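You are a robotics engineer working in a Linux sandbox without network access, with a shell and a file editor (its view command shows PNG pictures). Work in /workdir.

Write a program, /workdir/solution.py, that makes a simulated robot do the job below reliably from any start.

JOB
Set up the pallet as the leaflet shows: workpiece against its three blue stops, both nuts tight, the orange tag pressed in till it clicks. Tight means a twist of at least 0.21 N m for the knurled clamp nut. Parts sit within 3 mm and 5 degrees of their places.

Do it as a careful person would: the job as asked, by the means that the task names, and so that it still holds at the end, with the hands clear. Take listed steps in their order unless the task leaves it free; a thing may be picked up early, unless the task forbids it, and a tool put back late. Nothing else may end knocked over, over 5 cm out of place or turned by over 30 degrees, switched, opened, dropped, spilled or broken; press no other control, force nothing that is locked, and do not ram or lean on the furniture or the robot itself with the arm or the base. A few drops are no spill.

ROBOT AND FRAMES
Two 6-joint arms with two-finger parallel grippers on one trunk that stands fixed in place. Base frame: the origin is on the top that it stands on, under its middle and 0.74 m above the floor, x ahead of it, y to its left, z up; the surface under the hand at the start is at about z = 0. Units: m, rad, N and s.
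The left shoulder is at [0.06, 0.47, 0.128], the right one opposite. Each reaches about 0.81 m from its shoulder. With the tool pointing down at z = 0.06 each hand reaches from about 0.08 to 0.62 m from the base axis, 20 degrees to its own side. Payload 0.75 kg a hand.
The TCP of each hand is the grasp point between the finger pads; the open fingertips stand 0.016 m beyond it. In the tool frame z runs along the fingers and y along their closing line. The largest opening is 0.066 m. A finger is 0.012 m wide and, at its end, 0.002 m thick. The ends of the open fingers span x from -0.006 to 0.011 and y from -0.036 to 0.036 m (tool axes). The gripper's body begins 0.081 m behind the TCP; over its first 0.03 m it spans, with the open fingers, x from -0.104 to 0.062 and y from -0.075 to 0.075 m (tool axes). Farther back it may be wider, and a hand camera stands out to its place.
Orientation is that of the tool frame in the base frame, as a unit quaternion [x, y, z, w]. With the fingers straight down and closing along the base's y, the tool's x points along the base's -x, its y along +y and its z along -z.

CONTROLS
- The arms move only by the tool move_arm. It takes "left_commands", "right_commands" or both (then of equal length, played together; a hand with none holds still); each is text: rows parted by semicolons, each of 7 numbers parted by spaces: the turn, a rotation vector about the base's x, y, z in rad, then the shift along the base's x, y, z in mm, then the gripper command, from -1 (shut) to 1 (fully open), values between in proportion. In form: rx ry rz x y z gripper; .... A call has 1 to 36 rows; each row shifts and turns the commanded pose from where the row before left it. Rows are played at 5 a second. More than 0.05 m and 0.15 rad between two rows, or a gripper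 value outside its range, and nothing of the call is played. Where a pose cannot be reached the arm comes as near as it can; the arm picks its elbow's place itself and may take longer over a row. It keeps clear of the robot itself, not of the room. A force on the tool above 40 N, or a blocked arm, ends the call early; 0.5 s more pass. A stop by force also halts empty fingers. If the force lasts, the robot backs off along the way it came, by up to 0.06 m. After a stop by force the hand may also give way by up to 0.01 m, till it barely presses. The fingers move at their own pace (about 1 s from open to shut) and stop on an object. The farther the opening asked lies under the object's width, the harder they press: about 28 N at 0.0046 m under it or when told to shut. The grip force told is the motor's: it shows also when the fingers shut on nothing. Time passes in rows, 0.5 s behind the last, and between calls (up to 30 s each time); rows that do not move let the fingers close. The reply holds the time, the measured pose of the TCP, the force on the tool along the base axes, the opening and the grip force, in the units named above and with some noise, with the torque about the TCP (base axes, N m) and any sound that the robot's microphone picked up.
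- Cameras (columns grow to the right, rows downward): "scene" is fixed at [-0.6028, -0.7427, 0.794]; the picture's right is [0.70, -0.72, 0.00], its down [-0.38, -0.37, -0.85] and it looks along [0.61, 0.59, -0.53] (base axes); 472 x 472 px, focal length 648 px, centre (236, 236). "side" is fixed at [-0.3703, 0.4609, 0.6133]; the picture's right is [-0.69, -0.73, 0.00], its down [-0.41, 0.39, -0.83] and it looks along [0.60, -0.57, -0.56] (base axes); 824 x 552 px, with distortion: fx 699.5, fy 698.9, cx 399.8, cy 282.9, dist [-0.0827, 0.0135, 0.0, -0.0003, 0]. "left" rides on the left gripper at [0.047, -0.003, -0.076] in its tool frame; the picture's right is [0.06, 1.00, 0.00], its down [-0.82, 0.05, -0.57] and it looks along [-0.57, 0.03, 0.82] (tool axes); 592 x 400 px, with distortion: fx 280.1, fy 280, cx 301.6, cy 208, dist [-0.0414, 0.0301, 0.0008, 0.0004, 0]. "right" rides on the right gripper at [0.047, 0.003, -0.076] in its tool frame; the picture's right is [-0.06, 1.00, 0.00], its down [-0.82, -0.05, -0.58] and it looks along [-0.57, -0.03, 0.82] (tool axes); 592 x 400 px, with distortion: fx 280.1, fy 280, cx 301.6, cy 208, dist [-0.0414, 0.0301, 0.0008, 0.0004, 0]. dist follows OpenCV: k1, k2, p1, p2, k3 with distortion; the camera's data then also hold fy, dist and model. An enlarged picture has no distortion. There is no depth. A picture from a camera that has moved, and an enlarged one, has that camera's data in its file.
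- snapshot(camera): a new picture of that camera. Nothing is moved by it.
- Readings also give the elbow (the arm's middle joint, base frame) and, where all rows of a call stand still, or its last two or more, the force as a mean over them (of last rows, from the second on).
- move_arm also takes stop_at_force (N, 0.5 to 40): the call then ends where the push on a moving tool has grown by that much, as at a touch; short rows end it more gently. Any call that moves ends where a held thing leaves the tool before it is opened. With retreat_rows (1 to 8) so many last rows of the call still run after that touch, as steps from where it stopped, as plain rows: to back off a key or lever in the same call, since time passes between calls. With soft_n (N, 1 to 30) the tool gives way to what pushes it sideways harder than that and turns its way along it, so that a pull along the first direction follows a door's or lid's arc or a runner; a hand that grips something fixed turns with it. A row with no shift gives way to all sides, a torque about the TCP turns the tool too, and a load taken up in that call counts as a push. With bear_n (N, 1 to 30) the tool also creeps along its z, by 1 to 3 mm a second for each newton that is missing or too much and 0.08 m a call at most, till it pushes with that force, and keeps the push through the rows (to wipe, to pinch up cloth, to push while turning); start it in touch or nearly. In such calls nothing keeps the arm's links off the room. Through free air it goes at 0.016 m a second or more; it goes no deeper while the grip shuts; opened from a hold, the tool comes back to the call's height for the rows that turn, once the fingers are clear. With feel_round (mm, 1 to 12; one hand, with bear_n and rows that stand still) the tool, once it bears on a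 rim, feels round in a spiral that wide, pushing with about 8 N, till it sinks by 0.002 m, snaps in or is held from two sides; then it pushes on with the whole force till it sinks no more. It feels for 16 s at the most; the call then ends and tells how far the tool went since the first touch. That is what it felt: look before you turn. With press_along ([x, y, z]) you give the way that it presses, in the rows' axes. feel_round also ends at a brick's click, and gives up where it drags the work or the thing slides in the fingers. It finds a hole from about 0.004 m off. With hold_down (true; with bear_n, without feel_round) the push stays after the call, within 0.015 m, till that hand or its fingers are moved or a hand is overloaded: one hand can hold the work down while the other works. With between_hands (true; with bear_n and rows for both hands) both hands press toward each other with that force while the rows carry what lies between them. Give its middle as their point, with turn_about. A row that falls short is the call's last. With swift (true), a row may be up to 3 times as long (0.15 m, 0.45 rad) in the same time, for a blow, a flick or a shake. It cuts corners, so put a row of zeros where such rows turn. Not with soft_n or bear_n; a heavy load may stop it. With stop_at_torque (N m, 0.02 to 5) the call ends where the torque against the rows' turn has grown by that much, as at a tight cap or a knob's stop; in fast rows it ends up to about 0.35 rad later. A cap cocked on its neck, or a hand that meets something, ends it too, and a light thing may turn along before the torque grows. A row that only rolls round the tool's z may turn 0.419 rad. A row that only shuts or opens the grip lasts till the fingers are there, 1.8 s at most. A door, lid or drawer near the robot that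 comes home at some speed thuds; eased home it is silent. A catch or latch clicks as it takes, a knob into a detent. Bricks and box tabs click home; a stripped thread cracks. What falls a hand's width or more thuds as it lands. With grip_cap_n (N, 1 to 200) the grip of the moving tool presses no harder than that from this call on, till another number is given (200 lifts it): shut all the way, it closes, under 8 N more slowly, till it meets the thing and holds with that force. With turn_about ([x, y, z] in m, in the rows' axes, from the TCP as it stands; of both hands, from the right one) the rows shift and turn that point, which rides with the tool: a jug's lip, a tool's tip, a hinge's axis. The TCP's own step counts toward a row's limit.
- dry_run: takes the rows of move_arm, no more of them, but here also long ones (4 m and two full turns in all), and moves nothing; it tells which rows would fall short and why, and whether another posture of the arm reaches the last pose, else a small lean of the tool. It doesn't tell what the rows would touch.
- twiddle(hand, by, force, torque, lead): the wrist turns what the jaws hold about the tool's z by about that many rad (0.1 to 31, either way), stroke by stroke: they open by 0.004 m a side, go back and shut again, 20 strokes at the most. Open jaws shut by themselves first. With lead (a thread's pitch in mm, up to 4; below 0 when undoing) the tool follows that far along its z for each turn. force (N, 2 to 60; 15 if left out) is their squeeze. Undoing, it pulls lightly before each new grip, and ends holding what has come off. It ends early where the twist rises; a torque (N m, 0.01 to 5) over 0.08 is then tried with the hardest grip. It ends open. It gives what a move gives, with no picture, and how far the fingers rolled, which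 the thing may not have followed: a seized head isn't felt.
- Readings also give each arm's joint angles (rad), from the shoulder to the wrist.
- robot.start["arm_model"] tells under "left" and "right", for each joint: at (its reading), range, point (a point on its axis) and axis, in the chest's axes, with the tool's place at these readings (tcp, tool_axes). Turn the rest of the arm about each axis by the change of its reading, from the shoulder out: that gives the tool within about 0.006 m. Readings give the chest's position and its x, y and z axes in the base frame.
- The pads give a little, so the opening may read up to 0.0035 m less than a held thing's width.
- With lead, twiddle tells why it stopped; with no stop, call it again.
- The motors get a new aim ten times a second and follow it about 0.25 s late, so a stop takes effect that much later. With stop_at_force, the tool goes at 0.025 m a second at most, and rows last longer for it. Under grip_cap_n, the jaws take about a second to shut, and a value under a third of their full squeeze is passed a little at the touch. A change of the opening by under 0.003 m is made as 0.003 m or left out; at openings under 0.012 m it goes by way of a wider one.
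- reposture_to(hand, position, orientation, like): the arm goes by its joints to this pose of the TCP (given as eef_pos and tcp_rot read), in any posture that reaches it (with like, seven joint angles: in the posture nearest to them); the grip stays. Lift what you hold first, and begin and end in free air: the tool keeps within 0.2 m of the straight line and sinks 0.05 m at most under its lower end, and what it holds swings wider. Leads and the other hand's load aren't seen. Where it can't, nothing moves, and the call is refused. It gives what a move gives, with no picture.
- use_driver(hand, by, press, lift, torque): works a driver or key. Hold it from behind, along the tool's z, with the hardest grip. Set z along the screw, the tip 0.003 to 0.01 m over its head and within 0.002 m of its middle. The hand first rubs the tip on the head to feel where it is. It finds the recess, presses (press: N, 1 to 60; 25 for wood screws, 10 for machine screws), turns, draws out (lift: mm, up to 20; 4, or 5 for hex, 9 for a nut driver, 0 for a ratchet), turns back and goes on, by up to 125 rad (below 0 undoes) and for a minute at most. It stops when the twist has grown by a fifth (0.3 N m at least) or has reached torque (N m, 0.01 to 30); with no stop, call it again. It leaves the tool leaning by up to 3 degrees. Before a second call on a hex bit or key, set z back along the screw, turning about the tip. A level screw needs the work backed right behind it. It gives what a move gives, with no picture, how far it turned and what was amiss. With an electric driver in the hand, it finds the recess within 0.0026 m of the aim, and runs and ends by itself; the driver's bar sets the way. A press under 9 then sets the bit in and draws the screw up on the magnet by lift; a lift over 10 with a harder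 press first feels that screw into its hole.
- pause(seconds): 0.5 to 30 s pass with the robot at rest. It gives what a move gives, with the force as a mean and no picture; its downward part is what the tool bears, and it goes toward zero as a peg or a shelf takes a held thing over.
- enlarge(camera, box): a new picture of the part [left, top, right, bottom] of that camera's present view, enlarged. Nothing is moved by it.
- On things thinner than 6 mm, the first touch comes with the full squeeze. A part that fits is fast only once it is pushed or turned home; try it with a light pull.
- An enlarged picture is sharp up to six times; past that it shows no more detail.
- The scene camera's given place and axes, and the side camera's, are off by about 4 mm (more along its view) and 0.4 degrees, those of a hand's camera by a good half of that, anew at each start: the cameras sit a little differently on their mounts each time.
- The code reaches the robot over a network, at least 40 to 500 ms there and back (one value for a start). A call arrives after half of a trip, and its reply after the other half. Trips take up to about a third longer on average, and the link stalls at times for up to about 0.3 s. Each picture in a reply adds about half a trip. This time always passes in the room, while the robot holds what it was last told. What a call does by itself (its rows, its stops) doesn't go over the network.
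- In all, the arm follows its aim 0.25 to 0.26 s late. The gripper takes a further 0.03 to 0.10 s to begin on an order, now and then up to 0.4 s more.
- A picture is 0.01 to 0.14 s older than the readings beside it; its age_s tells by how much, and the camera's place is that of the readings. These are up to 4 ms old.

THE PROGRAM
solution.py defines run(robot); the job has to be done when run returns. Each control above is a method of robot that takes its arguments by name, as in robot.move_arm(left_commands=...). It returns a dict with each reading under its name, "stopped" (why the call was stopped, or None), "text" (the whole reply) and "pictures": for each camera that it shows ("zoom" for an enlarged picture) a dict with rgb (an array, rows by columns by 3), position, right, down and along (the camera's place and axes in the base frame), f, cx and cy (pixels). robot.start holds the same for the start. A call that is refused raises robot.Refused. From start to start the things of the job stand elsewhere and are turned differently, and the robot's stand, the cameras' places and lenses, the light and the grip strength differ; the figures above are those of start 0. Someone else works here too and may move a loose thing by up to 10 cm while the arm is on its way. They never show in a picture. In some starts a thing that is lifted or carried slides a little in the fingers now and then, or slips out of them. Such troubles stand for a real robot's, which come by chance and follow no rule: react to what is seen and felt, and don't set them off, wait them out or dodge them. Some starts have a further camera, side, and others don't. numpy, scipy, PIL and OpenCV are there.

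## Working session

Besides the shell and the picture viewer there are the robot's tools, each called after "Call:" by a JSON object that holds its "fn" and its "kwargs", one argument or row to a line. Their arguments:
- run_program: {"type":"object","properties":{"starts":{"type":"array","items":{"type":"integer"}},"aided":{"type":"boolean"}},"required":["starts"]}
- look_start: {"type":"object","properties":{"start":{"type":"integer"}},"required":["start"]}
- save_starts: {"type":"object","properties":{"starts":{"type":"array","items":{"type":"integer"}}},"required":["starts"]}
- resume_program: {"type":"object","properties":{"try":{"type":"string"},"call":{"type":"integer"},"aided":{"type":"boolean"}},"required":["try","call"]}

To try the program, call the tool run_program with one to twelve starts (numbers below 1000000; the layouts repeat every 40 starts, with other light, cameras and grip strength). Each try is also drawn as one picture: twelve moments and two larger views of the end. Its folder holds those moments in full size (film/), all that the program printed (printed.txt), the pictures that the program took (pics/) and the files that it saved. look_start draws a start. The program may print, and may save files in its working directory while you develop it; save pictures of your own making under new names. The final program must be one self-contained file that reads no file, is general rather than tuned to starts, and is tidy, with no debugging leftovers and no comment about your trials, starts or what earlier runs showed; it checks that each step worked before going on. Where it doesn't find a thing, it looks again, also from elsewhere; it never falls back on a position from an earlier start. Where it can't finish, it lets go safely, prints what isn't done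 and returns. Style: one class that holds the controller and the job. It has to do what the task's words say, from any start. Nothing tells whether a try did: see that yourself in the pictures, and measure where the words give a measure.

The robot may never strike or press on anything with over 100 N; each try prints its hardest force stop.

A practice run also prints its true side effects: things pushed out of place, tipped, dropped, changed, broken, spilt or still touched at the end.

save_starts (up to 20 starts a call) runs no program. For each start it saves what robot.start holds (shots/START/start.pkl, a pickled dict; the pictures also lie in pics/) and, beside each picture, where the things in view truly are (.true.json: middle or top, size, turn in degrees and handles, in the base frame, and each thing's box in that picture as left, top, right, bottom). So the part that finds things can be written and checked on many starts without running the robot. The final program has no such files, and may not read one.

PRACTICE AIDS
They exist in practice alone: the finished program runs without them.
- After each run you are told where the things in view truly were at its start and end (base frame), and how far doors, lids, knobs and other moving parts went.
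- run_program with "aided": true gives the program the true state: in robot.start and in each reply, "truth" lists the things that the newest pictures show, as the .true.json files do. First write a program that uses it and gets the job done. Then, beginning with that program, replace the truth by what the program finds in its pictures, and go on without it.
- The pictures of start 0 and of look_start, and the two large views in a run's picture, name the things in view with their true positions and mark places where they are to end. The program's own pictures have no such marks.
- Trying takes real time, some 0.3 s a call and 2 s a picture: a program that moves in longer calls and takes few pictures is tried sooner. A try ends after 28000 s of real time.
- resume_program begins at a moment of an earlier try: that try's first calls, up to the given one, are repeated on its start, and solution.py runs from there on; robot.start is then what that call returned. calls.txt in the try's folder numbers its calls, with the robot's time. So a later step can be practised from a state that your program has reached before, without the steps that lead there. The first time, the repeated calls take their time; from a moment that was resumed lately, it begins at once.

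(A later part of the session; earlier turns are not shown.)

```bash
cd /workdir; cat src/m8_job.py
```

```text
# ---------------------------------------------------------------- the controller and the job

PARKED = np.array([0.4, 0.03, 1.25, 0, 1.85, 0])
ZONES = {"left": ((10, 320), (50, 300)), "right": ((10, 320), (-360, -140))}
MIDDLE = ((80, 250), (-130, 50))
MEETING_ROOM = (160, -140, 110), (300, 140, 250)
HANDOVER_COST, DETOUR_COST = 3.0, 14.0
THREAD_LEAD = 1.5 / (2 * np.pi)  # for each radian
AMPLE_TWIST, LEAST_TWIST = 0.34, 0.28  # N m as read, which includes 0.05 of the wrist's friction
TRIES_PER_STEP = 14


class PalletJob:
    """Drives both arms and sets up the pallet."""

    def __init__(self, robot):
        self.robot, self.dice, self.clicked = robot, np.random.default_rng(0), False
        self.arms = [Record(name=name, plain=linkage(mirror), links=linkage(mirror), held=None,
                            grip=FULL_GAP, way=np.zeros(6), bias=np.zeros(3), sightings=[],
                            tints=[], barred=[], home=forward(linkage(mirror), PARKED))
                     for name, mirror in (("left", -1), ("right", 1))]
        self.read(robot.start)
        for arm in self.arms:
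            picture = robot.start["pictures"][arm.name]
            arm.lens = pose((inverse(arm.reading) @ camera_of(picture))[:3, :3],
                            LENS_PLACE * [1, arm.plain.mirror, 1])
            arm.focal, arm.centre = picture["f"], np.array([picture["cx"], picture["cy"]])
            arm.command = tool_pose(arm.reading[:3, 3] + 8 * Z, 0)
        self.body, self.models = robot_body(), part_shapes()
        self.leaflet = Record(model=leaflet_shape(720), pose=along(X, 310))
        self.pallet, self.pallet_model, self.trays = None, pallet_shape(), []
        self.parts, self.clutter, self.last_seen, self.unsearched = [], [], {}, []
        self.steps = [Record(**vars(step), part=None, done=False, tries=0) for step in STEPS]

    # ------------------------------------------------------------ what is where

    def read(self, reply):
        self.reply = reply
        self.clicked |= any(word in str(reply.get("heard")) for word in ("snap", "click"))
        for arm in self.arms:
            turned_as = forward(arm.plain, np.delete(reply[arm.name + "_joint angles"], 2))
            self.note(arm, pose(turned_as[:3, :3],
                                np.array(reply[arm.name + "_eef_pos"]) * 1000 + arm.bias))
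            arm.gap = reply[arm.name + "_finger_gap"] * 1000

    @staticmethod
    def note(arm, reading):
        arm.reading, arm.joints = reading, joints_for(arm.plain, reading)
        arm.tool = forward(arm.links, arm.joints)
        if arm.held:
            arm.held.pose = arm.tool @ arm.hold

    def other(self, arm):
        return self.arms[arm is self.arms[0]]

    def tall_things(self):
        return [self.body[0], self.leaflet]

    def boards(self):
        return self.trays + [self.pallet] * bool(self.pallet)

    def things(self, *but):
        things = self.body + [self.leaflet] + self.boards() + self.parts + self.clutter
        return [thing for thing in things if all(thing is not left_out for left_out in but)]

    def surroundings(self, arm, *but):
        other = self.other(arm)
        return self.things(*but) + [Record(model=hand_shape(round(other.gap)), pose=other.tool)]

    def loose_parts(self):
        return [part for part in self.parts if all(part is not step.part for step in self.steps)]

    def missing(self):
        """The names of the parts that are nowhere known, each as often as it lacks."""
        names = [step.name for step in self.steps]
        for part in self.parts:
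            names.remove(part.model.name)
        return names

    def lose(self, part):
        """Notes that the part is no longer where it was thought to be."""
        self.parts = [known for known in self.parts if known is not part]
        self.last_seen[part.model.name] = heart(part)
        self.unsearched.append(part)
        LOG('lost', part.model.name, heart(part))
        for arm in self.arms:
            arm.held = None if arm.held is part else arm.held
        for step in self.steps:
            if step.part is part:
                step.part, step.done = None, False

    def move_pallet(self, frame):
        for part in [step.part for step in self.steps if step.part] + [self.pallet]:
            part.pose = frame @ inverse(self.pallet.pose) @ part.pose

    def free_room(self, arm, tools, hand, things, enough):
        """For each tool pose, how far the hand stays from the things; below 0 if out of reach."""
        room = np.minimum(lowest(hand, tools), enough)
        room[self.ease(arm, tools) < 0] = -1
        fair = room > 0
        room[fair] = np.minimum(room[fair], clearance(hand, tools[fair], things, enough))
        return room

    def ease(self, arm, tools):
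        return leeway(arm.links, joints_for(arm.links, tools), self.tall_things())

    # ------------------------------------------------------------ moving

    def send(self, arm, commands, most_turn=0.149, **options):
        """Plays one row for each commanded pose."""
        for first in range(0, len(commands), 36):
            rows = []
            for command in commands[first:first + 36]:
                step = step_between(arm.command, command)
                step /= max(1, norm(step[:3]) / most_turn, norm(step[3:]) / 49)
                arm.command = nudged(arm.command, step)
                rows.append(" ".join(f"{value:.6f}" for value in (*step, arm.grip / 33 - 1)))
            self.read(self.robot.move_arm(**{arm.name + "_commands": ";".join(rows)}, **options))
            barred = "out of reach" in self.reply["text"]
            arm.barred += [arm.tool] * barred
            if barred or self.reply["stopped"]:
                arm.command = aim_for(arm.plain, arm.joints)
                raise Mishap(f"{arm.name} arm: {self.reply['stopped'] or 'out of reach'}")

    def play(self, arm, path, pace=1.0, trust=1.0, **options):
        """Takes the arm along a path of joint angles, allowing for its sag and friction. In free
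        air, where it ends tells how far off its command is."""
        steps = step_between(forward(arm.plain, path[:-1]), forward(arm.plain, path[1:]))
        marks = np.r_[0, np.cumsum(np.maximum(norm(steps[:, :3], axis=1) / 0.13,
                                              norm(steps[:, 3:], axis=1) / 42))] / pace
        shares = [1.0] if marks[-1] < 0.25 else [0.5] + [1] * int(marks[-1]) + [0.5, 0.15]
        commands, turned_at = [], arm.joints
        for mark_now in np.cumsum(shares) / np.sum(shares) * marks[-1]:
            joints = np.array([np.interp(mark_now, marks, column) for column in path.T])
            moved = abs(joints - turned_at) > 0.0012
            arm.way = np.where(moved, np.sign(joints - turned_at), arm.way)
            turned_at = np.where(moved, joints, turned_at)
            commands.append(aim_for(arm.plain, joints, arm.way))
        self.send(arm, commands + commands[-1:] * (2 if pace < 1 else 1), **options)
        error = step_between(arm.command, aim_for(arm.plain, arm.joints, arm.way))
        if trust and (norm(error[:3]) > 0.25 or norm(error[3:]) > 35):
            raise Mishap(f"the {arm.name} arm fell short")
        arm.command = nudged(arm.command, error * trust)

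    def glide(self, arm, goal, pace=0.5, trust=0.8, **options):
        """A short straight move."""
        self.play(arm, joints_for(arm.links, straight(arm.tool, goal, 6)), pace, trust, **options)

    def settle(self, arm, goal, slack=0.6):
        """Shifts the tool to the goal's position, without turning it."""
        for attempt in range(6):
            miss = goal[:3, 3] - arm.tool[:3, 3]
            if norm(miss * [1, 1, 0.4]) < slack + attempt / 20:
                break
            self.glide(arm, shift(miss) @ arm.tool, trust=0.6)
            if norm(np.multiply(self.reply[arm.name + "_ft_force"], (1, 1, 0.8))) > 13:
                raise Mishap(f"something is in the way of the {arm.name} hand")

    def bear(self, arm, touch, force):
        """Goes on to where it expects a touch, and pushes there with just this force."""
        joints = joints_for(arm.links, touch)
        pushing = joints + lead_for(arm.links, joints, force)
        self.play(arm, np.array([arm.joints, joints, pushing]), pace=0.12, trust=0)

    def roll(self, arm, angle, pace=0.41, **options):
        """Turns the tool about its own axis by the wrist's last joint alone."""
        angles = np.linspace(0, angle, 2 + int(abs(angle) / pace))
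        self.send(arm, list(arm.command @ about(Z, np.r_[angles[1:], angle, angle])), 0.418, **options)

    def set_grip(self, arm, gap):
        arm.grip = gap
        self.send(arm, [arm.command])

    def route(self, arm, goal):
        """A path of joint angles to the goal that keeps clear of all things, or None."""
        hand, things = hand_shape(round(max(arm.gap, arm.grip))), self.surroundings(arm, arm.held)
        low = 110 if arm.held and clearance(arm.held.model, arm.held.pose, things)[0] < 1 else 0
        for attempt, height in enumerate([low, 110, 150, 200] + [low, 110, 150] * 20):
            first, last = (raised(end, max(height - end[2, 3], 0)) for end in (arm.tool, goal))
            start, end = joints_for(arm.links, np.array([first, last]))
            drawn_in = self.dice.uniform(0, 0.7) * (attempt % 2)
            detour = self.dice.normal((0, -drawn_in, drawn_in - 0.25, 0, 0.1, 0), 0.15) * (attempt > 3)
            shares = np.linspace(0, 1, 30)[:, None]
            path = np.vstack([joints_for(arm.links, straight(arm.tool, first, 5)),
                              start + (end - start) * shares + detour * np.sin(np.pi * shares),
                              joints_for(arm.links, straight(last, goal, 5))])
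            ease, tools = leeway(arm.links, path, self.tall_things()), forward(arm.links, path)
            if ease.min() > min(ease[0], ease[-1], 0) - 0.01:
                floor = 0 if self.parts else 90
                room = np.minimum(clearance(hand, tools, things), lowest(hand, tools) - floor)
                if arm.held:
                    room = np.minimum(room, clearance(arm.held.model, tools @ arm.hold, things))
                ends = [norm(tools[:, :3, 3] - tools[k, :3, 3], axis=1) / 5 + room[k] for k in (0, -1)]
                if room[-1] > -1 and np.all(room > np.minimum(np.minimum(*ends), 18 - attempt / 7) - 3):
                    return path
        return None

    def travel(self, arm, goal):
        path = self.route(arm, goal)
        if path is None:
            raise Mishap(f"no clear way for the {arm.name} arm")
        self.play(arm, path)

    def park(self, arm):
        if norm(step_between(arm.tool, arm.home) * np.repeat([100, 1], 3)) > 30:
            self.travel(arm, arm.home)

    # ------------------------------------------------------------ looking

    def look(self, arm, points=None):
        """A view from the hand's camera, enlarged round the points if any are given."""
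        if points is None:
            picture = self.robot.snapshot(camera=arm.name)["pictures"][arm.name]
        else:
            pixels, depth = project(self.outlook(arm, arm.tool), points)
            size = np.array([592, 400])
            half = size / 2 * np.clip(max(*np.ptp(pixels, axis=0) / size * 1.3, 45 / depth.mean()),
                                      0.2, 1)
            middle = np.clip((pixels.min(axis=0) + pixels.max(axis=0)) / 2, half, size - half)
            picture = self.robot.enlarge(camera=arm.name, box=[
                int(edge) for edge in np.r_[middle - half, middle + half]])["pictures"]["zoom"]
        view = view_of(picture, arm.tints, points is not None)
        reading = view.pose @ inverse(arm.lens)
        arm.bias = arm.bias + (reading - arm.reading)[:3, 3] / 3
        self.note(arm, reading)
        view.arm, view.joints, view.pose = arm, arm.joints, self.outlook(arm, arm.tool).pose
        view.labels[covered(view, arm.tool, hand_shape(round(arm.gap)).pieces[:4], 0.012)] = HIDDEN
        return view

    @staticmethod
    def outlook(arm, tool):
        """What the hand's camera would have before it with the tool at this pose."""
        return Record(pose=tool @ arm.links.mount @ arm.lens, focal=arm.focal, centre=arm.centre)

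    def viewpoints(self, arm, targets, count, distance):
        """Tool poses from which the targets are seen well and from many sides, in a short round."""
        yaw, slant, far = self.dice.uniform((-np.pi, 15 * DEG, 0.85), (np.pi, 45 * DEG, 1.2),
                                            (700, 3)).T
        sight = np.c_[np.sin(slant) * np.cos(yaw), np.sin(slant) * np.sin(yaw), -np.cos(slant)]
        eyes = targets[self.dice.integers(len(targets), size=700)] - sight * far[:, None] * distance
        tools = tool_pose(eyes, yaw, 18 * DEG - slant) @ shift(-arm.lens[:3, 3])
        tools = tools[lowest(hand_shape(FULL_GAP), tools) > (80 if self.parts else 115)]
        tools = tools[self.ease(arm, tools) > 0.1]
        tools = tools[self.free_room(arm, tools, hand_shape(FULL_GAP), self.things(), 35.0) > 30]
        cameras = self.outlook(arm, tools).pose
        local = carry(inverse(cameras), targets)
        across, down = np.moveaxis(local[..., :2] / np.maximum(local[..., 2:], 1), -1, 0)
        worth = ((abs(across) < 0.95) & (down > -0.66) & (down < np.where(abs(across) < 0.2, 0.2, -0.26))
                 ) * np.minimum(1, distance * 1.1 / norm(local, axis=-1)) ** 2
        rays, wanted, chosen = unit(targets - cameras[:, None, :3, 3]), worth.copy(), []
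        for _ in range(min(count, len(tools))):
            best = np.argmax(wanted.sum(axis=1))
            alike = np.exp(-(angle_between(rays, rays[best]) / 0.6) ** 2)
            wanted *= 1 - worth[best] * (0.4 + 0.6 * alike)
            wanted[best] = 0
            chosen.append(tools[best])
        return sorted(chosen, key=lambda tool: -np.copysign(1, arm.joints[5])
                      * joints_for(arm.links, tool)[5])

    def tour(self, arm, targets, count, distance=240):
        """Views of the targets from many sides."""
        self.park(self.other(arm))
        views, arm.grip = [], FULL_GAP
        for tool in self.viewpoints(arm, targets, count, distance):
            path = self.route(arm, tool)
            if path is not None:
                self.play(arm, path)
                views.append(self.look(arm))
        return views

    def refit(self, arm, part, spread, view=None):
        """Corrects the part's pose by a close look, and tells whether it fits the picture.
        Bare metal shows less of its outline than the rest."""
        view = view or self.look(arm, carry(part.pose, part.model.points))
        expected, scale = part.pose, view.focal / project(view, heart(part))[1]
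        for firmness, reaches in ((spread + stiffness([1e-3] * 3 + [99] * 3), (3.5, 2.5, 1.5, 1)),
                                  (spread, (0.9, 0.7, 0.5, 0.5))):
            fit([view], [part], [(part, expected, firmness)], self.surroundings(arm, part),
                [max(2, round(reach * scale)) for reach in reaches])
        part.agreement = agreement(part, [view], [view.labels])
        LOG('refit', part.model.name, round(part.support, 2), round(part.agreement, 2), round(part.shown / scale),
            step_between(expected, part.pose) * [57, 57, 57, 1, 1, 1])
        fits = part.support > max(0.35 if part.model.colour == METAL else 0.45, 0.25 - part.agreement)
        part.pose = part.pose if fits else expected
        return fits

    def pallet_as_seen(self, arm):
        """The pallet's pose as this arm's camera has it from here."""
        view, seen = self.look(arm), Record(model=self.pallet.model, pose=self.pallet.pose)
        fit([view], [seen], [(seen, seen.pose, stiffness([0.01] * 3 + [3] * 3))],
            self.things(self.pallet), (8, 4, 2, 2))
        LOG('pallet', round(seen.support, 2), round(seen.shown), step_between(self.pallet.pose, seen.pose) * [57, 57, 57, 1, 1, 1])
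        if seen.support < 0.55:
            seen = pallet_in(view, self.pallet_model)
        if seen is None or not resembles(self.pallet.pose, seen.pose, 45 * DEG):
            raise Mishap("the pallet is not where it was")
        if norm((seen.pose - self.pallet.pose)[:2, 3]) > 2:
            self.move_pallet(levelled(seen.pose, PALLET_TOP))
        return seen.pose

    # ------------------------------------------------------------ finding

    def sight_pallet(self, view, seen):
        """Notes where the camera truly was, from the pose at which it has seen the pallet."""
        true = Record(**{**vars(view), "pose": self.pallet.pose @ inverse(seen) @ view.pose})
        firmness = fit([true], [self.pallet], [(true, true.pose, stiffness([0.05] * 3 + [20] * 3))],
                       reaches=(2,))
        doubt = 3 * np.linalg.inv(firmness) + np.diag(np.repeat([0.0005, 0.3], 3) ** 2)
        view.arm.sightings.append((view.joints, true.pose,
                                   np.linalg.cholesky(np.linalg.inv(doubt)).T))

    def find_pallet(self, views):
        """Finds the pallet where most views agree that it is, and learns how the arms are off."""
        found = [(view, seen.pose) for view in views if (seen := pallet_in(view, self.pallet_model))]
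        frames = np.array([frame for _, frame in found])
        for view, frame in sorted(found, key=lambda pair: -resembles(pair[1], frames).sum()):
            self.pallet = self.pallet or Record(model=self.pallet_model,
                                                pose=levelled(frame, PALLET_TOP))
            if resembles(self.pallet.pose, frame):
                self.sight_pallet(view, frame)
        if min(len(arm.sightings) for arm in self.arms) < 3:
            raise Mishap("the pallet was not seen well enough")
        self.pallet.pose = calibrate(self.arms) @ self.pallet.pose
        for arm in self.arms:
            self.note(arm, arm.reading)
        for view in views:
            view.pose = self.outlook(view.arm, forward(view.arm.links, view.joints)).pose

    def survey(self):
        """Looks over the bench with both hands, and finds all that is on it."""
        views, self.pallet, self.trays = [], None, []
        for arm in self.arms:
            arm.sightings = []
            views += self.tour(arm, patch(MIDDLE), 5) + self.tour(arm, patch(ZONES[arm.name]), 7)
        self.park(self.arms[1])
        self.find_pallet(views)
        scene = view_of(self.robot.snapshot(camera="scene")["pictures"]["scene"], [])
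        self.leaflet = find_leaflet(views + [scene]) or self.leaflet
        trays = [find_tray(model, side, views) for model, side in zip(tray_shapes(), (1, -1))]
        self.trays = [tray for tray in trays if tray]
        self.add_parts(views)
        self.views = views

    def add_parts(self, views):
        for part in find_parts([self.models[name] for name in self.missing()], views, self.things(),
                               PALLET_TOP + STUD_TOP if self.parts else 50):
            part.pose, part.sure = rested(part, self.boards()), part.pose[2, 2] > 0.99
            self.parts.append(part)
            LOG('found', part.model.name, heart(part), part.pose[:3, 2], round(part.support, 2), round(part.agreement, 2))

    def search(self, centre, reach, doubted=None):
        """Looks over a square of the bench and brings the list of parts up to date."""
        targets = patch(np.clip([centre[:2] - reach, centre[:2] + reach], *BENCH).T)
        views, count = [], 4 + reach // 40
        for arm in sorted(self.arms, key=lambda arm: arm.plain.mirror * centre[1]):
            near = targets[targets[:, 1] * arm.plain.mirror < 60]
            if len(near) > 8 and (len(views) < 3 or reach > 150):
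                views += self.tour(arm, near, count, 190 if reach < 50 else 240)
        if not views:
            raise Mishap("no place to look from")
        for part in self.parts:
            others = self.things(part)
            showing = [views[k] for k in views_on(heart(part), views, others)]
            amiss = len(showing) > 1 and agreement(part, showing, [v.labels for v in showing]) < -0.2
            if part is doubted or amiss and not traced(part, views, others):
                self.lose(part)
        self.add_parts(views)
        if doubted and doubted.model.name in self.missing() and traced(doubted, views, self.things()):
            LOG('traced', doubted.model.name, heart(doubted), doubted.support)
            self.parts.append(doubted)
            self.unsearched = [part for part in self.unsearched if part is not doubted]
        self.unsearched = [part for part in self.unsearched if part.model.name in self.missing()]

    def look_closely(self, centre, doubted):
        """Finds out from several sides how a part lies."""
        self.search(centre, 15, doubted)
        for part in self.loose_parts():
            part.sure |= norm(heart(part) - centre) < 40

    def find(self, name):
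        """The loose parts of this name. If none is known, it looks for them, ever more widely.
        What was lost lately is sought first, as it may lie in the way."""
        while self.unsearched:
            lost = self.unsearched.pop()
            self.search(heart(lost), 110, lost)
        for reach in (0, 220, 450):
            if reach:
                self.search(self.last_seen.get(name, BENCH.mean(axis=0)), reach)
            parts = [part for part in self.loose_parts() if part.model.name == name]
            if parts:
                return parts
        self.clutter = []
        self.next_step().tries += 3
        raise Mishap(f"no {name} is to be seen")
```

```bash
cd /workdir; cat src/m9_steps.py
```

```text
    # ------------------------------------------------------------ choosing grasps

    def rate(self, arm, tools, widths, part, spare=0.0):
        """What each tool pose costs for its lean and its lack of room; infinite if it can't be,
        or if the arm has less leeway than is to be spared."""
        tilt, cost = angle_between(tools[:, :3, 2], -Z), np.full(len(tools), np.inf)
        widths = np.broadcast_to(widths, len(tools))
        for width in np.unique(widths):
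            index = np.nonzero((widths == width) & (tilt < 52 * DEG)
                               & (abs(tools[:, 2, 1]) < 0.35))[0]
            hand, as_read = gripping_hand(width), forward(arm.plain, joints_for(arm.links, tools[index]))
            room = np.minimum(self.free_room(arm, tools[index], hand, self.things(part), 12.0),
                              clearance(hand, as_read, self.body) - 4)
            index, room = index[room > 0.7], room[room > 0.7]
            ease = np.min([self.ease(arm, poses) for poses in (
                tools[index], raised(tools[index], 45), backed(tools[index], 45))], axis=0)
            cost[index] = np.where(ease < spare, np.inf, 0.06 / (abs(ease) + 0.02) + 5 / room + (
                tilt[index] / (25 * DEG)) ** 2 + 10 * abs(tools[index, 2, 1]))
        sight = carry(inverse(self.pallet.pose) @ tools, SIGHT_LINE)
        cost += 2.5 * (distance_to(self.pallet.model.pieces[1:], sight).min(axis=1) < 6)
        return cost + sum(20 * resembles(barred, tools, 15 * DEG, 45) for barred in arm.barred)

    def rate_places(self, arm, step, tools, widths, part, spare=0.0):
        """The same for tool poses in the pallet's frame with which a part is set in its place."""
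        offsets = [step.drop * Z] + [BESIDE_STOPS] * (step.name == "workpiece")
        return np.mean([self.rate(arm, self.pallet.pose @ shift(offset) @ tools, widths, part, spare)
                        for offset in offsets], axis=0)

    def whim(self, step, count):
        """Chance costs, so that a step that has failed is not tried the same way again."""
        return self.dice.uniform(0, 0.01 + min(step.tries, 3), count)

    def placing_costs(self, arm, part, step):
        """For each grasp, what it costs to put the part in its place with it. A grasp that won't
        do is charged for a further handover, the more the less it points along the part."""
        grasps = part.model.grasps
        least = np.full(len(grasps.kinds), np.inf)
        np.minimum.at(least, grasps.kinds, self.rate_places(
            arm, step, step.place @ grasps.poses, grasps.widths, part, spare=0.1))
        return grasps.costs + np.minimum(least[grasps.kinds],
                                         DETOUR_COST + 2 * angle_between(grasps.poses[:, :3, 2], -Z))

    def meeting(self, giver, grasps):
        """The cost and the pose of a part at which two hands can both have their grasps on it."""
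        frames = pose(Rotation.from_quat(self.dice.normal(size=(6000, 4))).as_matrix(),
                      self.dice.uniform(*MEETING_ROOM, (6000, 3)))
        ease, arms = np.full(len(frames), 0.5), (giver, self.other(giver))
        for arm, grasp in zip(arms, grasps):
            for back in (0, 60):
                ease = np.minimum(ease, self.ease(arm, frames @ backed(grasp, back)))
                frames, ease = frames[ease > 0.08], ease[ease > 0.08]
        if not len(frames):
            return np.inf, None
        joints = [joints_for(arm.links, frames @ grasp) for arm, grasp in zip(arms, grasps)]
        links = [link_points(arm.links, angles) for arm, angles in zip(arms, joints)]
        cost = 0.2 / ease + (frames[:, 2, 3] - 120) / 100 + abs(np.array(joints)[..., 3]).sum(0) / 3
        cost[norm(links[0][:, None] - links[1][:, :, None], axis=-1).min(axis=(1, 2)) < 130] = np.inf
        for k in np.argsort(cost)[:20]:
            if all(self.free_room(arm, backed(frames[k] @ grasp, [0, 60]), hand_shape(FULL_GAP),
                                  self.things(giver.held), 30.0).min() > 25 for arm, grasp in zip(arms, grasps)):
                return cost[k], frames[k]
        return np.inf, None

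    def takeover(self, giver, model, grasp, width, costs):
        """The best way for the other hand to take a part that is held with this grasp."""
        grasps, best = model.grasps, Record(cost=np.inf)
        index = np.nonzero(angle_between(grasps.poses[:, :3, 2], grasp[:3, 2]) > 55 * DEG)[0]
        index = index[np.argsort(costs[index], kind="stable")[:600]]
        room = np.zeros(len(index))
        for own in np.unique(grasps.widths):
            alike = grasps.widths[index] == own
            room[alike] = room_between(grasps.poses[index[alike]], own, grasp, width)
        index, totals = index[room > 2], (costs[index] + 12 / (room + 1e-6))[room > 2]
        hand = Record(model=hand_shape(round(width)), pose=grasp)
        totals += [6 * hidden(carry(backed(tool, 20), LENS_PLACE), model.points, [hand]).mean()
                   for tool in grasps.poses[index]]
        for k in np.argsort(totals)[:8]:
            if totals[k] + 1 < best.cost:
                cost, frame = self.meeting(giver, (grasp, grasps.poses[index[k]]))
                if totals[k] + cost < best.cost:
                    best = Record(cost=totals[k] + cost, meeting=frame,
                                  grasp=grasps.poses[index[k]], width=grasps.widths[index[k]])
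        return best

    def choose_grasp(self, parts, step):
        """The part, arm and grasp that lead to the place most easily, by a handover if need be."""
        model, options = parts[0].model, []
        placing = {arm.name: self.placing_costs(arm, parts[0], step) for arm in self.arms}
        for part in parts:
            for arm in self.arms:
                taking = self.rate(arm, part.pose @ model.grasps.poses, model.grasps.widths, part)
                taking += self.whim(step, len(taking))
                order = np.argsort(taking)
                for k in order[np.unique(model.grasps.kinds[order], return_index=True)[1]]:
                    options.append(Record(part=part, arm=arm, grasp=model.grasps.poses[k],
                                          width=model.grasps.widths[k], cost=taking[k] + placing[arm.name][k],
                                          taking=taking[k] + model.grasps.costs[k] + HANDOVER_COST))
        best = min(options, key=lambda option: option.cost)
        for option in sorted(options, key=lambda option: option.taking)[:10]:
            costs = placing[self.other(option.arm).name]
            if option.taking + costs.min() + 2 < best.cost:
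                option.cost = option.taking + self.takeover(option.arm, model, option.grasp,
                                                            option.width, costs).cost
                best = min(best, option, key=lambda option: option.cost)
        return best if np.isfinite(best.cost) else self.pinch(parts[0])

    def pinch(self, part):
        """A grasp at whatever angle, good enough to lift a part out of a tight spot."""
        yaw, lean, aside, depth = self.dice.uniform((-np.pi, -0.6, -1, 1.5), (np.pi, 0.6, 1, 6),
                                                    (2500, 4)).T
        model, axis = part.model, X if part.model.flat else Z
        aside *= max(np.ptp(model.points @ axis) / 2 - 5, 0)
        tools = tool_pose(carry(part.pose, model.centre + np.outer(aside, axis)), yaw, lean)
        tools = tools @ shift(np.outer(depth, Z) - FINGERTIP)
        points = self.dice.permutation(model.edges.points)[:900]
        x, y, z = np.moveaxis(carry(inverse(tools) @ part.pose, points) - FINGERTIP, -1, 0)
        between = np.array([abs(x - 1) < 7 - 0.3 * z, abs(x - 1) < 2]) & (z < 0)
        low, high = np.where(between, y, 99).min(axis=2), np.where(between, y, -99).max(axis=2)
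        (spans, cores), tools = high - low, tools @ along(Y, (low + high)[0] / 2)
        widths = np.clip(2 * np.round(spans / 2), 8, 60)
        costs = np.array([self.rate(arm, tools, widths, part) for arm in self.arms])
        costs += np.where((cores > 8) & (spans < 61),
                          abs(aside) / 5 + 12 / depth + spans - cores, np.inf)
        if np.isinf(costs.min()):
            self.lose(part)
            self.clutter.append(part)
            raise Mishap(f"no way to take what looks like a {model.name}")
        arm, k = np.unravel_index(costs.argmin(), costs.shape)
        return Record(part=part, arm=self.arms[arm], grasp=inverse(part.pose) @ tools[k],
                      width=widths[k], cost=np.inf)

    def placement(self, arm, step):
        """The cost of the best way to set the held part in its place, and the part's pose then."""
        places = step.place @ about(Z, np.arange(0, 360, 360 if arm.held.model.flat else 10) * DEG)
        costs = self.rate_places(arm, step, raised(places, 1.5) @ inverse(arm.hold), arm.width, arm.held)
        best = np.argmin(costs + self.whim(step, len(costs)))
        return costs[best], places[best]

    def stance(self, tools, width, part):
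        """The arm that is best at one of these tool poses, and that pose."""
        costs = np.array([self.rate(arm, tools, width, part) for arm in self.arms])
        if np.isinf(costs.min()):
            raise Mishap(f"no way to reach the {part.model.name}")
        arm, index = np.unravel_index(costs.argmin(), costs.shape)
        self.park(self.other(self.arms[arm]))
        return self.arms[arm], tools[index]

    # ------------------------------------------------------------ taking

    def opening(self, arm, tool, width, part):
        """An opening that shares the room round the part between both sides of the fingers."""
        room = self.free_room(arm, tool[None], gripping_hand(width), self.surroundings(arm, part), 12.0)[0]
        return min(width + 7 + np.clip(2 * room - 4, 0, 9), FULL_GAP)

    def grip(self, arm, part, grasp, width, give=5):
        """Brings the open fingers round the part, looking on the way, and shuts them on it."""
        giver = self.other(arm) if self.other(arm).held is part else None
        if giver:
            spread = stiffness([0.05, 0.05, 1e-3, 4, 4, 4], part.pose)
        else:
            spread = stiffness([1e-3, 1e-3, 0.1, 3, 3, 0.3])
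        spread += unspun(part)
        opening = self.opening(arm, part.pose @ grasp, width, part)
        self.set_grip(arm, opening)
        self.travel(arm, backed(part.pose @ grasp, 55 if giver else 45))
        for back in (20, 0):
            view = self.look(arm, carry(part.pose, part.model.points))
            fits = self.refit(arm, part, spread, view)
            if giver and not fits:
                part.pose = seek(part.model, part.pose, np.repeat([0.05, 6], 3), [view], [view.labels])
                fits = self.refit(arm, part, spread, view)
            if not fits:
                if not giver:
                    self.lose(part)
                raise Mishap(f"the {part.model.name} is not where it was")
            if giver:
                giver.hold = inverse(giver.tool) @ part.pose
            self.glide(arm, backed(part.pose @ grasp, back))
        self.settle(arm, part.pose @ grasp, 0.8)
        self.set_grip(arm, 0)
        LOG('grip', arm.name, part.model.name, width, arm.gap, opening)
        if not max(width - give, 5) < arm.gap < width + 2:
            self.set_grip(arm, opening)
            part.sure = False
            raise Mishap(f"the {part.model.name} is not in the grip")
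        arm.held, arm.hold, arm.width = part, inverse(arm.tool) @ part.pose, width
        arm.hold[1, 3] -= carry(arm.hold @ grasp, FINGERTIP)[1]

    def weigh_hold(self, arm, guess, view=None):
        """How well a hold near the guess fits the picture, or 0 if none does; and that hold."""
        part, arm.hold, arm.held.pose = arm.held, guess, arm.tool @ guess
        spread = stiffness([0.01, 0.02, 0.01, 0.5, 0.5, 0.5], arm.tool) + unspun(part)
        return self.refit(arm, part, spread, view) * part.support, inverse(arm.tool) @ part.pose

    def see_hold(self, arm):
        """Sees how the part sits in the fingers, and tells whether that could be made out. It is
        taken to have swung only if that fits clearly better."""
        part, hold, pivot = arm.held, arm.hold, shift(FINGERTIP - 5 * Z)
        if arm.gap < 5:
            self.lose(part)
            raise Mishap(f"the {part.model.name} has slipped out")
        view = self.look(arm, carry(part.pose, part.model.points))
        swings = pivot @ about(Y, sorted(np.arange(-90, 91, 10) * DEG, key=abs)) @ inverse(pivot) @ hold
        fits = [self.weigh_hold(arm, guess, view) for guess in swings[:5]]
        if max(support for support, _ in fits) < 0.6:
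            view = self.look(arm)
            found = seek(part.model, arm.tool @ swings, np.repeat([0.03, 4], 3), [view], [view.labels])
            fits.append(self.weigh_hold(arm, inverse(arm.tool) @ found))
        support, best = max(fits, key=lambda fit: fit[0] and fit[0] + 0.12 * (fit is fits[0]))
        arm.hold = best if support else hold
        part.pose = arm.tool @ arm.hold
        LOG('hold', arm.hold[:3, 3], arm.hold[:3, 2], np.array([fit[0] for fit in fits]))
        return support > 0

    def check_hold(self, arm):
        if not self.see_hold(arm):
            raise Mishap(f"the {arm.held.model.name} is not to be made out in the fingers")

    def let_go(self, arm):
        """Opens the fingers, undoes any spring of the arm, and backs out."""
        part, arm.held, tool = arm.held, None, arm.tool
        self.set_grip(arm, self.opening(arm, tool, arm.width, part))
        self.settle(arm, tool, 1.5)
        self.glide(arm, backed(arm.tool, 35), trust=0.5)

    def fetch(self, step):
        """Picks up a part for the step, one that is astray on the pallet first, and tells the
        arm that has it; or None if such a part is in its place already."""
        for _ in range(6):
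            parts = self.find(step.name)
            astray = [part for part in parts if rests_on(part, self.pallet)]
            for part in astray:
                if part.sure and sits_right(step, inverse(self.pallet.pose) @ part.pose):
                    step.part = part
                    return None
            unsure = [Record(part=part) for part in astray if not part.sure]
            choice = unsure[0] if unsure else self.choose_grasp(astray or parts, step)
            if not choice.part.sure:
                self.look_closely(heart(choice.part), choice.part)
                continue
            LOG('choice', choice.arm.name, round(choice.cost, 1), choice.grasp[:3, 2:].T, (choice.part.pose @ choice.grasp)[:3, 2:].T)
            arm, makeshift = choice.arm, np.isinf(choice.cost)
            self.park(self.other(arm))
            self.grip(arm, choice.part, choice.grasp, choice.width, 40 if makeshift else 5)
            self.glide(arm, raised(arm.tool, 40), trust=0.5)
            if not makeshift:
                self.check_hold(arm)
                return arm
< truncated lines 250-261 >
...f.park(giver)
        self.check_hold(taker)
        return taker

    def put_down(self, arm):
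        """Sets what the hand holds down on a free spot of the bench, and sees how it lies."""
        part, hand, things = arm.held, hand_shape(FULL_GAP), self.things(arm.held)
        low = arm.tool if arm.tool[2, 2] < -np.cos(40 * DEG) else swung(arm.tool, -Z)
        height = low[2, 3] + 2 - min(lowest(hand, low), lowest(part.model, low @ arm.hold))
        spots = self.dice.uniform((20, -380, -np.pi), (340, 380, np.pi), (1200, 3))
        tools = pose(about(Z, spots[:, 2])[:, :3, :3] @ low[:3, :3], at_height(spots[:, :2], height))
        room = np.min([clearance(hand, tools, things, 45.0), 150 * self.ease(arm, tools),
                       clearance(part.model, tools @ arm.hold, things, 45.0),
                       150 * self.ease(arm, raised(tools, 50))], axis=0)
        tool = tools[room.argmax()]
        LOG('putdown', tool[:3, 3], room.max())
        self.park(self.other(arm))
        self.travel(arm, raised(tool, 45))
        with suppress(Mishap):
            self.glide(arm, tool, pace=0.2, trust=0, stop_at_force=12)
        self.let_go(arm)
        self.look_closely(carry(tool, FINGERTIP), part)

    # ------------------------------------------------------------ fitting

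    def hover(self, arm, place, rim, offset=np.zeros(3)):
        """Brings the held part to just above the rim; tells the tool's pose at the part's place."""
        lead_in = -rim * Z * (rim == 12)
        for height in (7, 3):
            seat = carry(self.pallet_as_seen(arm) @ place, lead_in)
            goal = shift(seat + offset - carry(arm.held.pose, lead_in)) @ arm.tool
            self.settle(arm, raised(goal, rim + height), height / 6)
        return goal

    def bring(self, arm, place, rim):
        """Carries the held part high over its place, looks, and brings it down upright."""
        self.park(self.other(arm))
        self.travel(arm, raised(self.pallet.pose @ place @ inverse(arm.hold),
                                max(rim + 35, STUD_TOP + 15 - place[2, 3])))
        self.check_hold(arm)
        goal = self.pallet_as_seen(arm) @ place @ inverse(arm.hold)
        if norm(step_between(arm.tool, goal)[:3]) > 8 * DEG:
            raise Mishap(f"the {arm.held.model.name} has swung in the fingers")
        self.travel(arm, raised(goal, rim + 14))

    def probe(self, arm, touch):
        """Pushes down lightly from the touch for as long as it gives, and once harder if the part
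        sticks after it has begun to go in. Tells how deep that went."""
        aim, force = -1.0, 7
        for _ in range(5):
            before = arm.tool[2, 3]
            self.bear(arm, raised(touch, aim), -force * Z)
            depth, stuck = (touch - arm.tool)[2, 3], before - arm.tool[2, 3] < 1.2
            LOG('peck', arm.held.model.name, (arm.tool - touch)[:3, 3], self.reply[arm.name + "_ft_force"])
            if depth > 5.5 or stuck and (depth < 2.5 or force > 7):
                break
            aim, force = -depth - 0.5, force + 5 * stuck
        return depth

    def insert(self, arm, step, place):
        """Gets the held part into its hole or onto its stud, trying a little aside if it balks."""
        self.bring(arm, place, step.rim)
        for aside in ((0, 0), (0, 0), (1, 0), (-1, 0), (0, 1), (0, -1)):
            goal = self.hover(arm, place, step.rim, arm.tool[:3, :2] @ aside * [1, 1, 0])
            if self.probe(arm, raised(goal, step.rim)) > min(5.5, step.rim - step.drop - 2):
                self.glide(arm, raised(goal, step.drop), pace=0.2, trust=0)
                self.weigh_hold(arm, arm.hold)
                LOG('down', (arm.tool - goal)[:3, 3], angle_between(arm.held.pose[:3, 2], Z) / DEG, self.reply[arm.name + "_ft_force"])
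                if arm.held.support > 0.3 and arm.held.pose[2, 2] > np.cos(12 * DEG) and (
                        arm.held.pose - self.pallet.pose @ place)[2, 3] < step.rim - 3:
                    return
                break
            self.glide(arm, raised(goal, step.rim + 8), trust=0.5)
            self.check_hold(arm)
            if arm.held.pose[2, 2] < np.cos(4 * DEG):
                break
        raise Mishap(f"the {step.name} won't go in")

    def lay_in(self, arm, place):
        """Lowers the workpiece beside its stops, pushes it against them and sets it on the pads."""
        beside, push = shift(BESIDE_STOPS) @ place, self.pallet.pose[:3, :3] @ [-2.5, 3, 0]
        self.bring(arm, beside, 18)
        goal = shift(-self.pallet.pose[:3, :3] @ BESIDE_STOPS) @ self.hover(arm, beside, 0)
        for height, force in ((1.5, push), (-1, push - 3 * Z)):
            self.bear(arm, raised(goal, height), force)
            LOG('lay', (arm.tool - goal)[:3, 3] @ self.pallet.pose[:3, :3], self.reply[arm.name + "_ft_force"])
        self.bear(arm, arm.tool, -3 * Z)
        LOG('lay', (arm.tool - goal)[:3, 3] @ self.pallet.pose[:3, :3], self.reply[arm.name + "_ft_force"])

    def inspect(self, arm, part, step, above=0.0):
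        """The pose, in the pallet's frame, of a part that should be so far above its place."""
        pallet = self.pallet_as_seen(arm)
        part.pose = raised(pallet @ step.place, above)
        loose = [1e-3, 1e-3, 0.05, 2, 2, 0.3] if part.model.flat else [0.01, 0.01, 1e-3, 0.1, 0.1, 3]
        if not self.refit(arm, part, stiffness(loose, part.pose)):
            self.lose(part)
            raise Mishap(f"the {step.name} is not in its place")
        found = inverse(pallet) @ part.pose
        part.pose = self.pallet.pose @ found
        LOG('misfit', step.name, step_between(step.place, found) * [57, 57, 57, 1, 1, 1])
        return found

    def height_of(self, step):
        return (step.part.pose - self.pallet.pose @ step.place)[2, 3]

    def fit_part(self, step):
        arm = next((arm for arm in self.arms if arm.held), None) or self.fetch(step)
        if arm is None:
            return
        for _ in range(3):
            cost, place = self.placement(arm, step)
            if cost < 7:
                break
            way = self.takeover(arm, arm.held.model, inverse(arm.hold), arm.width,
                                self.placing_costs(self.other(arm), arm.held, step))
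            if cost <= way.cost + HANDOVER_COST:
                break
            arm = self.hand_over(arm, way)
            cost = np.inf
        if np.isinf(cost):
            self.put_down(arm)
            raise Mishap(f"no way to fit the {step.name} as it was held")
        part = arm.held
        LOG('placing', arm.name, round(cost, 1), (self.pallet.pose @ place @ inverse(arm.hold))[:3, :3:2].T)
        self.clicked = False
        if step.name == "workpiece":
            self.lay_in(arm, place)
        else:
            self.insert(arm, step, place)
        self.let_go(arm)
        if not sits_right(step, self.inspect(arm, part, step, step.proud)):
            part.sure = step.name == "workpiece"
            raise Mishap(f"the {step.name} does not sit right")
        step.part = part

    def swing_room(self, arm, part):
        """Tool poses over the nut, from the start to the end of the longest stroke there is
        room for."""
        joints = np.tile(joints_for(arm.links, tool_pose(carry(part.pose, 22 * Z), 0)), (29, 1))
        joints[:, 5] = np.linspace(-2.7, 2.7, 29) * arm.plain.mirror
        tools = forward(arm.links, joints)
        free = np.min([self.free_room(arm, raised(tools, -lower), hand_shape(40), self.things(part), 5.0)
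                       for lower in (0, (part.pose[2, 3] - PALLET_TOP) - 55)], axis=0) > 3
        free &= clearance(hand_shape(40), tools, self.body + [self.leaflet]) > 12
        return max(np.split(tools[free], np.nonzero(np.diff(np.nonzero(free)[0]) > 1)[0] + 1), key=len)

    def tighten(self, step):
        """Runs the nut down its stud stroke by stroke, till it takes the full torque."""
        part = step.part
        arm, tools = max(((arm, self.swing_room(arm, part)) for arm in self.arms[::-1]),
                         key=lambda way: len(way[1]))
        if len(tools) < 6:
            raise Mishap("no room to turn the nut")
        stroke = (len(tools) - 1) * 5.4 / 28
        LOG('stroke', arm.name, stroke)
        self.park(self.other(arm))
        arm.grip = 40
        self.travel(arm, raised(tools[0], 20))
        twists = [0.0]
        while len(twists) < 80 / stroke:
            self.inspect(arm, part, step, self.height_of(step))
            over = pose(tools[0, :3, :3], carry(part.pose, 22 * Z))
            if angle_between(arm.tool[:3, 2], -Z) > 1.5 * DEG or arm.tool[2, 3] > over[2, 3] + 5:
                self.glide(arm, over)
            self.settle(arm, over, 1.0)
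            start = arm.joints[5]
            twists.append(self.turn_nut(arm, stroke, snug=twists[-1] > 0.18))
            self.set_grip(arm, 40)
            turned_by = (arm.joints[5] - start) * arm.plain.mirror
            part.pose = raised(part.pose, -min(THREAD_LEAD * turned_by, max(self.height_of(step), 0)))
            if twists[-1] > AMPLE_TWIST or sorted(twists)[-2] > LEAST_TWIST:
                self.glide(arm, backed(arm.tool, 30), trust=0.5)
                if self.inspect(arm, part, step, self.height_of(step))[2, 3] < step.place[2, 3] + 2:
                    return
                raise Mishap("the nut binds before it is down")
            self.settle(arm, over, 2.0)
            self.roll(arm, -turned_by)
        raise Mishap("the nut won't come tight")

    def turn_nut(self, arm, stroke, snug):
        """One stroke: swift while the nut runs free, then in small steps till the twist is ample
        or the fingers slide off. Tells the greatest twist."""
        self.set_grip(arm, 0)
        if arm.gap < 20:
            raise Mishap("the nut is not in the grip")
        start, end, most = arm.tool, arm.joints[5] * arm.plain.mirror + stroke, 0.0
        if not snug:
            self.send(arm, [raised(arm.command, -THREAD_LEAD * stroke)])
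            try:
                self.roll(arm, stroke, stop_at_torque=0.15)
            except Mishap:
                LOG('snug', self.reply['stopped'])
                if "torque" not in str(self.reply["stopped"]):
                    raise
        for _ in range(14):
            if (most > AMPLE_TWIST or arm.joints[5] * arm.plain.mirror > end - 0.08
                    or norm((arm.tool - start)[:2, 3]) > 8):
                break
            self.roll(arm, 0.1)
            most = max(most, -np.dot(self.reply[arm.name + "_ft_torque"], arm.reading[:3, 2]))
            LOG('twist', round(-np.dot(self.reply[arm.name + "_ft_torque"], arm.reading[:3, 2]), 2), arm.joints[5].round(3), (arm.tool - start)[:3, 3], self.reply[arm.name + "_ft_force"], round(arm.gap, 1))
        return most

    def press_home(self, step):
        """Pushes on the tag with shut fingers, harder and harder, till it clicks."""
        part = step.part
        yaw, lean = grid(np.arange(0, 360, 15), (-20, -10, 0, 10, 20)).T * DEG
        tips = shift([-3.5, 0, -FINGERTIP[2]])
        arm, tool = self.stance(tool_pose(carry(part.pose, 14 * Z), yaw, lean) @ tips, 16, part)
        arm.grip = 23
        self.travel(arm, raised(tool, 30))
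        self.inspect(arm, part, step, self.height_of(step))
        touch = pose(tool[:3, :3], carry(part.pose, 14 * Z)) @ tips
        self.set_grip(arm, 0)
        self.glide(arm, raised(touch, 8))
        self.settle(arm, raised(touch, 3), 1.0)
        for force in (16, 22, 28, 34):
            self.bear(arm, touch, -force * Z)
            LOG('press', force, (arm.tool - touch)[:3, 3], self.reply[arm.name + "_ft_force"], extra(self.reply))
            if self.clicked:
                break
        self.glide(arm, raised(touch, 30), trust=0.5)
        self.set_grip(arm, 23)
        if self.inspect(arm, part, step)[2, 3] > 4.5 or not self.clicked:
            raise Mishap("the tag won't click home")

    # ------------------------------------------------------------ the job

    def recover(self, step):
        """Gets the hands back into free air. A part is put down if it is unclear how it is held,
        or if the step fails time after time; then its place gets a fresh look."""
        self.read(self.robot.pause(seconds=1))
        for arm in sorted(self.arms, key=lambda arm: bool(arm.held)):
            if not arm.held and arm.grip < arm.gap - 3:
                self.set_grip(arm, min(arm.gap + 8, FULL_GAP))
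            goal = raised(arm.tool, 45) if arm.held else backed(arm.tool, 45)
            hand, things = hand_shape(round(arm.gap)), self.surroundings(arm, arm.held)
            near = min(clearance(hand, arm.tool, things, 30.0)[0], lowest(hand, arm.tool) - 30) < 30
            if near and self.ease(arm, goal) > -0.1 and clearance(hand, goal, things)[0] > 0:
                self.glide(arm, goal)
            if not arm.held:
                self.park(arm)
            elif not self.see_hold(arm) or step.tries % 3 == 0:
                self.put_down(arm)
                self.look_closely((self.pallet.pose @ step.place)[:3, 3], None)

    def carry_out(self, step):
        """One step. Before the pads get covered, and at the end, all on the pallet is checked."""
        if not self.parts:
            self.survey()
        if step.part is None:
            self.fit_part(step)
        if step.name == "nut":
            self.tighten(step)
        if step.name == "tag":
            self.press_home(step)
        step.done = True
        following = self.next_step()
        if following is None or following.name == "workpiece":
            self.search(self.pallet.pose[:3, 3], 70)

    def next_step(self):
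        return next((step for step in self.steps if not step.done), None)

    def work(self):
        """Does the steps in their order, each till it has worked or its tries are used up."""
        troubles = Mishap, ValueError, self.robot.Refused
        while (step := self.next_step()) and step.tries < TRIES_PER_STEP:
            try:
                self.carry_out(step)
                MARK(self, 'done ' + step.name)
            except troubles as trouble:
                print(f"{step.name}: {trouble}")
                MARK(self, 'mishap ' + str(trouble) + ('' if isinstance(trouble, Mishap) else traceback.format_exc()[-600:]))
                step.tries += 1
                try:
                    self.recover(step)
                except troubles as trouble:
                    print(f"{step.name}: {trouble}")
                    LOG('further ' + str(trouble) + ('' if isinstance(trouble, Mishap) else traceback.format_exc()[-600:]))
        for arm in self.arms:
            if arm.held:
                with suppress(*troubles):
                    self.put_down(arm)
            with suppress(*troubles):
                self.park(arm)
        undone = [step.name for step in self.steps if not step.done]
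        print("Not done: " + ", ".join(undone) if undone else "The pallet is set up.")
```

```bash
cd /workdir; cat dev/tr.sh; cat dev/spy.py; cat dev/t_resume.py; cat dev/mk.sh; ls runs/036_start24; wc -l runs/036_start24/trace.txt; grep -n "in the way\|slipped\|left the tool" runs/036_start24/trace.txt | head -30
```

```text
#!/bin/bash
# tr.sh run_start from to [exclude-regex]
awk -v a=$2 -v b=$3 '$1>=a && $1<=b' /workdir/runs/$1/trace.txt | grep -Ev "${4:- pallet }" | sed -E 's/ +/ /g; s/\[ /[/g; s/ \]/]/g; s/([0-9]\.[0-9]{3})[0-9]+/\1/g' | cut -c1-150


import pickle, time, os, sys, traceback
np.set_printoptions(precision=2,suppress=True,linewidth=250)
class Spy:
    """Development only: logs every call and reply."""
    def __init__(s, robot, base=0):
        s.robot, s.log, s.start, s.Refused, s.base, s.clock = robot, [], robot.start, robot.Refused, base, 0; SPY[:]=[s]
    def __getattr__(s, name):
        def call(**kw):
            if s.clock>2700: raise OverflowError('dev time cap')
            r = getattr(s.robot, name)(**kw); s.clock=r.get('clock',s.clock)
            s.log.append((name, kw, {a:b for a,b in r.items() if a!='pictures'}))
            if name not in('snapshot','enlarge') and extra(r): LOG('!!',extra(r))
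            return r
        return call
SPY=[]; LOOKS=[]; TRACE=[]
def LOG(*a):
    if a[0]=='refit' and sys._getframe(2).f_code.co_name=='weigh_hold' and sys._getframe(3).f_code.co_name!='insert': return
    TRACE.append('%d t%.0f '%(SPY[0].base+len(SPY[0].log),SPY[0].clock)+' '.join(str(x).replace('\n','') for x in a))
    open('trace.txt','a').write(TRACE[-1]+'\n')
def slim(v):
    d={k:(x.name if k=='arm' else x) for k,x in vars(v).items() if k not in('rgb','labels')}
    return Record(**d)
class Pk(pickle.Pickler):
    def persistent_id(s,o): return o.name if isinstance(o,Record) and hasattr(o,'pieces') and o.name!='leaflet' and o.name!='robot' else None
class Un(pickle.Unpickler):
    def persistent_load(s,n): return s.M[n]
def MARK(job,tag=''):
    n=job.robot.base+len(job.robot.log); LOG('CP',tag)
    with open('cp%d.pkl'%n,'wb') as f: Pk(f).dump({k:v for k,v in vars(job).items() if k not in('robot','views','reply','body')})
def load_job(run,n,M=None):
    job=PalletJob.__new__(PalletJob); u=Un(open('/workdir/runs/%s/cp%d.pkl'%(run,n),'rb')); u.M=M or {**part_shapes(),'pallet':pallet_shape(),**{m.name:m for m in tray_shapes()}}
    job.clutter=[]; job.unsearched=[]; vars(job).update(u.load()); job.body=robot_body()
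    for a,b in zip(job.steps,STEPS): vars(a).update(vars(b))
    for a in job.arms: a.barred=getattr(a,"barred",[])
    return job
def restore(robot,run,n):
    job=load_job(run,n); job.robot=Spy(robot,n); return job
_look=PalletJob.look
def look(self,arm,points=None):
    v=_look(self,arm,points); LOOKS.append((self.robot.base+len(self.robot.log),slim(v),[(t.model.name,t.pose.copy()) for t in self.surroundings(arm)],arm.tool.copy(),arm.gap)); return v
PalletJob.look=look
_survey=PalletJob.survey
def survey(self): _survey(self); LOG('leaflet',self.leaflet.pose[:2,3],np.arctan2(self.leaflet.pose[1,0],self.leaflet.pose[0,0])/DEG,[len(a.sightings) for a in self.arms],len(self.parts)); MARK(self,'survey')
PalletJob.survey=survey
def dump(job): pickle.dump(dict(looks=LOOKS,calls=job.robot.log,base=job.robot.base),open('log.pkl','wb'))
def extra(r):
    return ' | '.join(l for l in r['text'].split('\n') if l and not l.startswith(('stops so far','left_','right_','chest','clock','left joints','right joints')))
def guarded(job,f):
    try: f()
    except Exception: LOG(traceback.format_exc()[-900:].replace('\n','|')); print(traceback.format_exc()[-700:])
    finally: dump(job)
def run(robot):
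    if robot.start['clock']<1:
        job=PalletJob(Spy(robot)); guarded(job,job.survey if SURVEY_ONLY else job.work); return
    run,n=min(RESUME,key=lambda r:abs(r[2]-robot.start['clock']))[:2]
    job=restore(robot,run,n); job.clicked=False; job.unsearched=getattr(job,'unsearched',[]); job.read(robot.start)
    for a in job.arms:
        if a.tints and abs(a.tints[0][0]-.76)<.12: a.tints=[t/TABLE_TINT*100 for t in a.tints]
    guarded(job,job.work)
#!/bin/bash
# usage: mk.sh extra.py ...   -> solution.py
cd /workdir; cat src/m*.py "$@" > solution.py; python3 -c "import ast;ast.parse(open('solution.py').read())"
calls.txt
cp109.pkl
cp173.pkl
cp183.pkl
cp195.pkl
cp234.pkl
cp244.pkl
cp254.pkl
cp293.pkl
cp303.pkl
cp315.pkl
cp354.pkl
cp365.pkl
cp52.pkl
cp65.pkl
cp97.pkl
film
film.png
log.pkl
pics
printed.txt
solution.py
trace.txt
159 runs/036_start24/trace.txt
29:65 t121 !! stopped in row 5 (left hand): the held thing left the tool; the commanded pose is now the measured one
30:65 t121 CP mishap left arm: stopped in row 5 (left hand): the held thing left the tool; the commanded pose is now the measured one
32:67 t124 further the rest pad has slipped out
42:97 t173 CP mishap something is in the way of the left hand
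48:109 t191 CP mishap something is in the way of the left hand
71:173 t327 CP mishap something is in the way of the right hand
77:183 t338 CP mishap something is in the way of the right hand
83:195 t358 CP mishap something is in the way of the right hand
97:234 t423 CP mishap something is in the way of the right hand
103:244 t436 CP mishap something is in the way of the right hand
109:254 t448 CP mishap something is in the way of the right hand
123:293 t517 CP mishap something is in the way of the right hand
129:303 t528 CP mishap something is in the way of the right hand
135:315 t547 CP mishap something is in the way of the right hand
149:354 t609 CP mishap something is in the way of the right hand
155:365 t622 CP mishap something is in the way of the right hand
```

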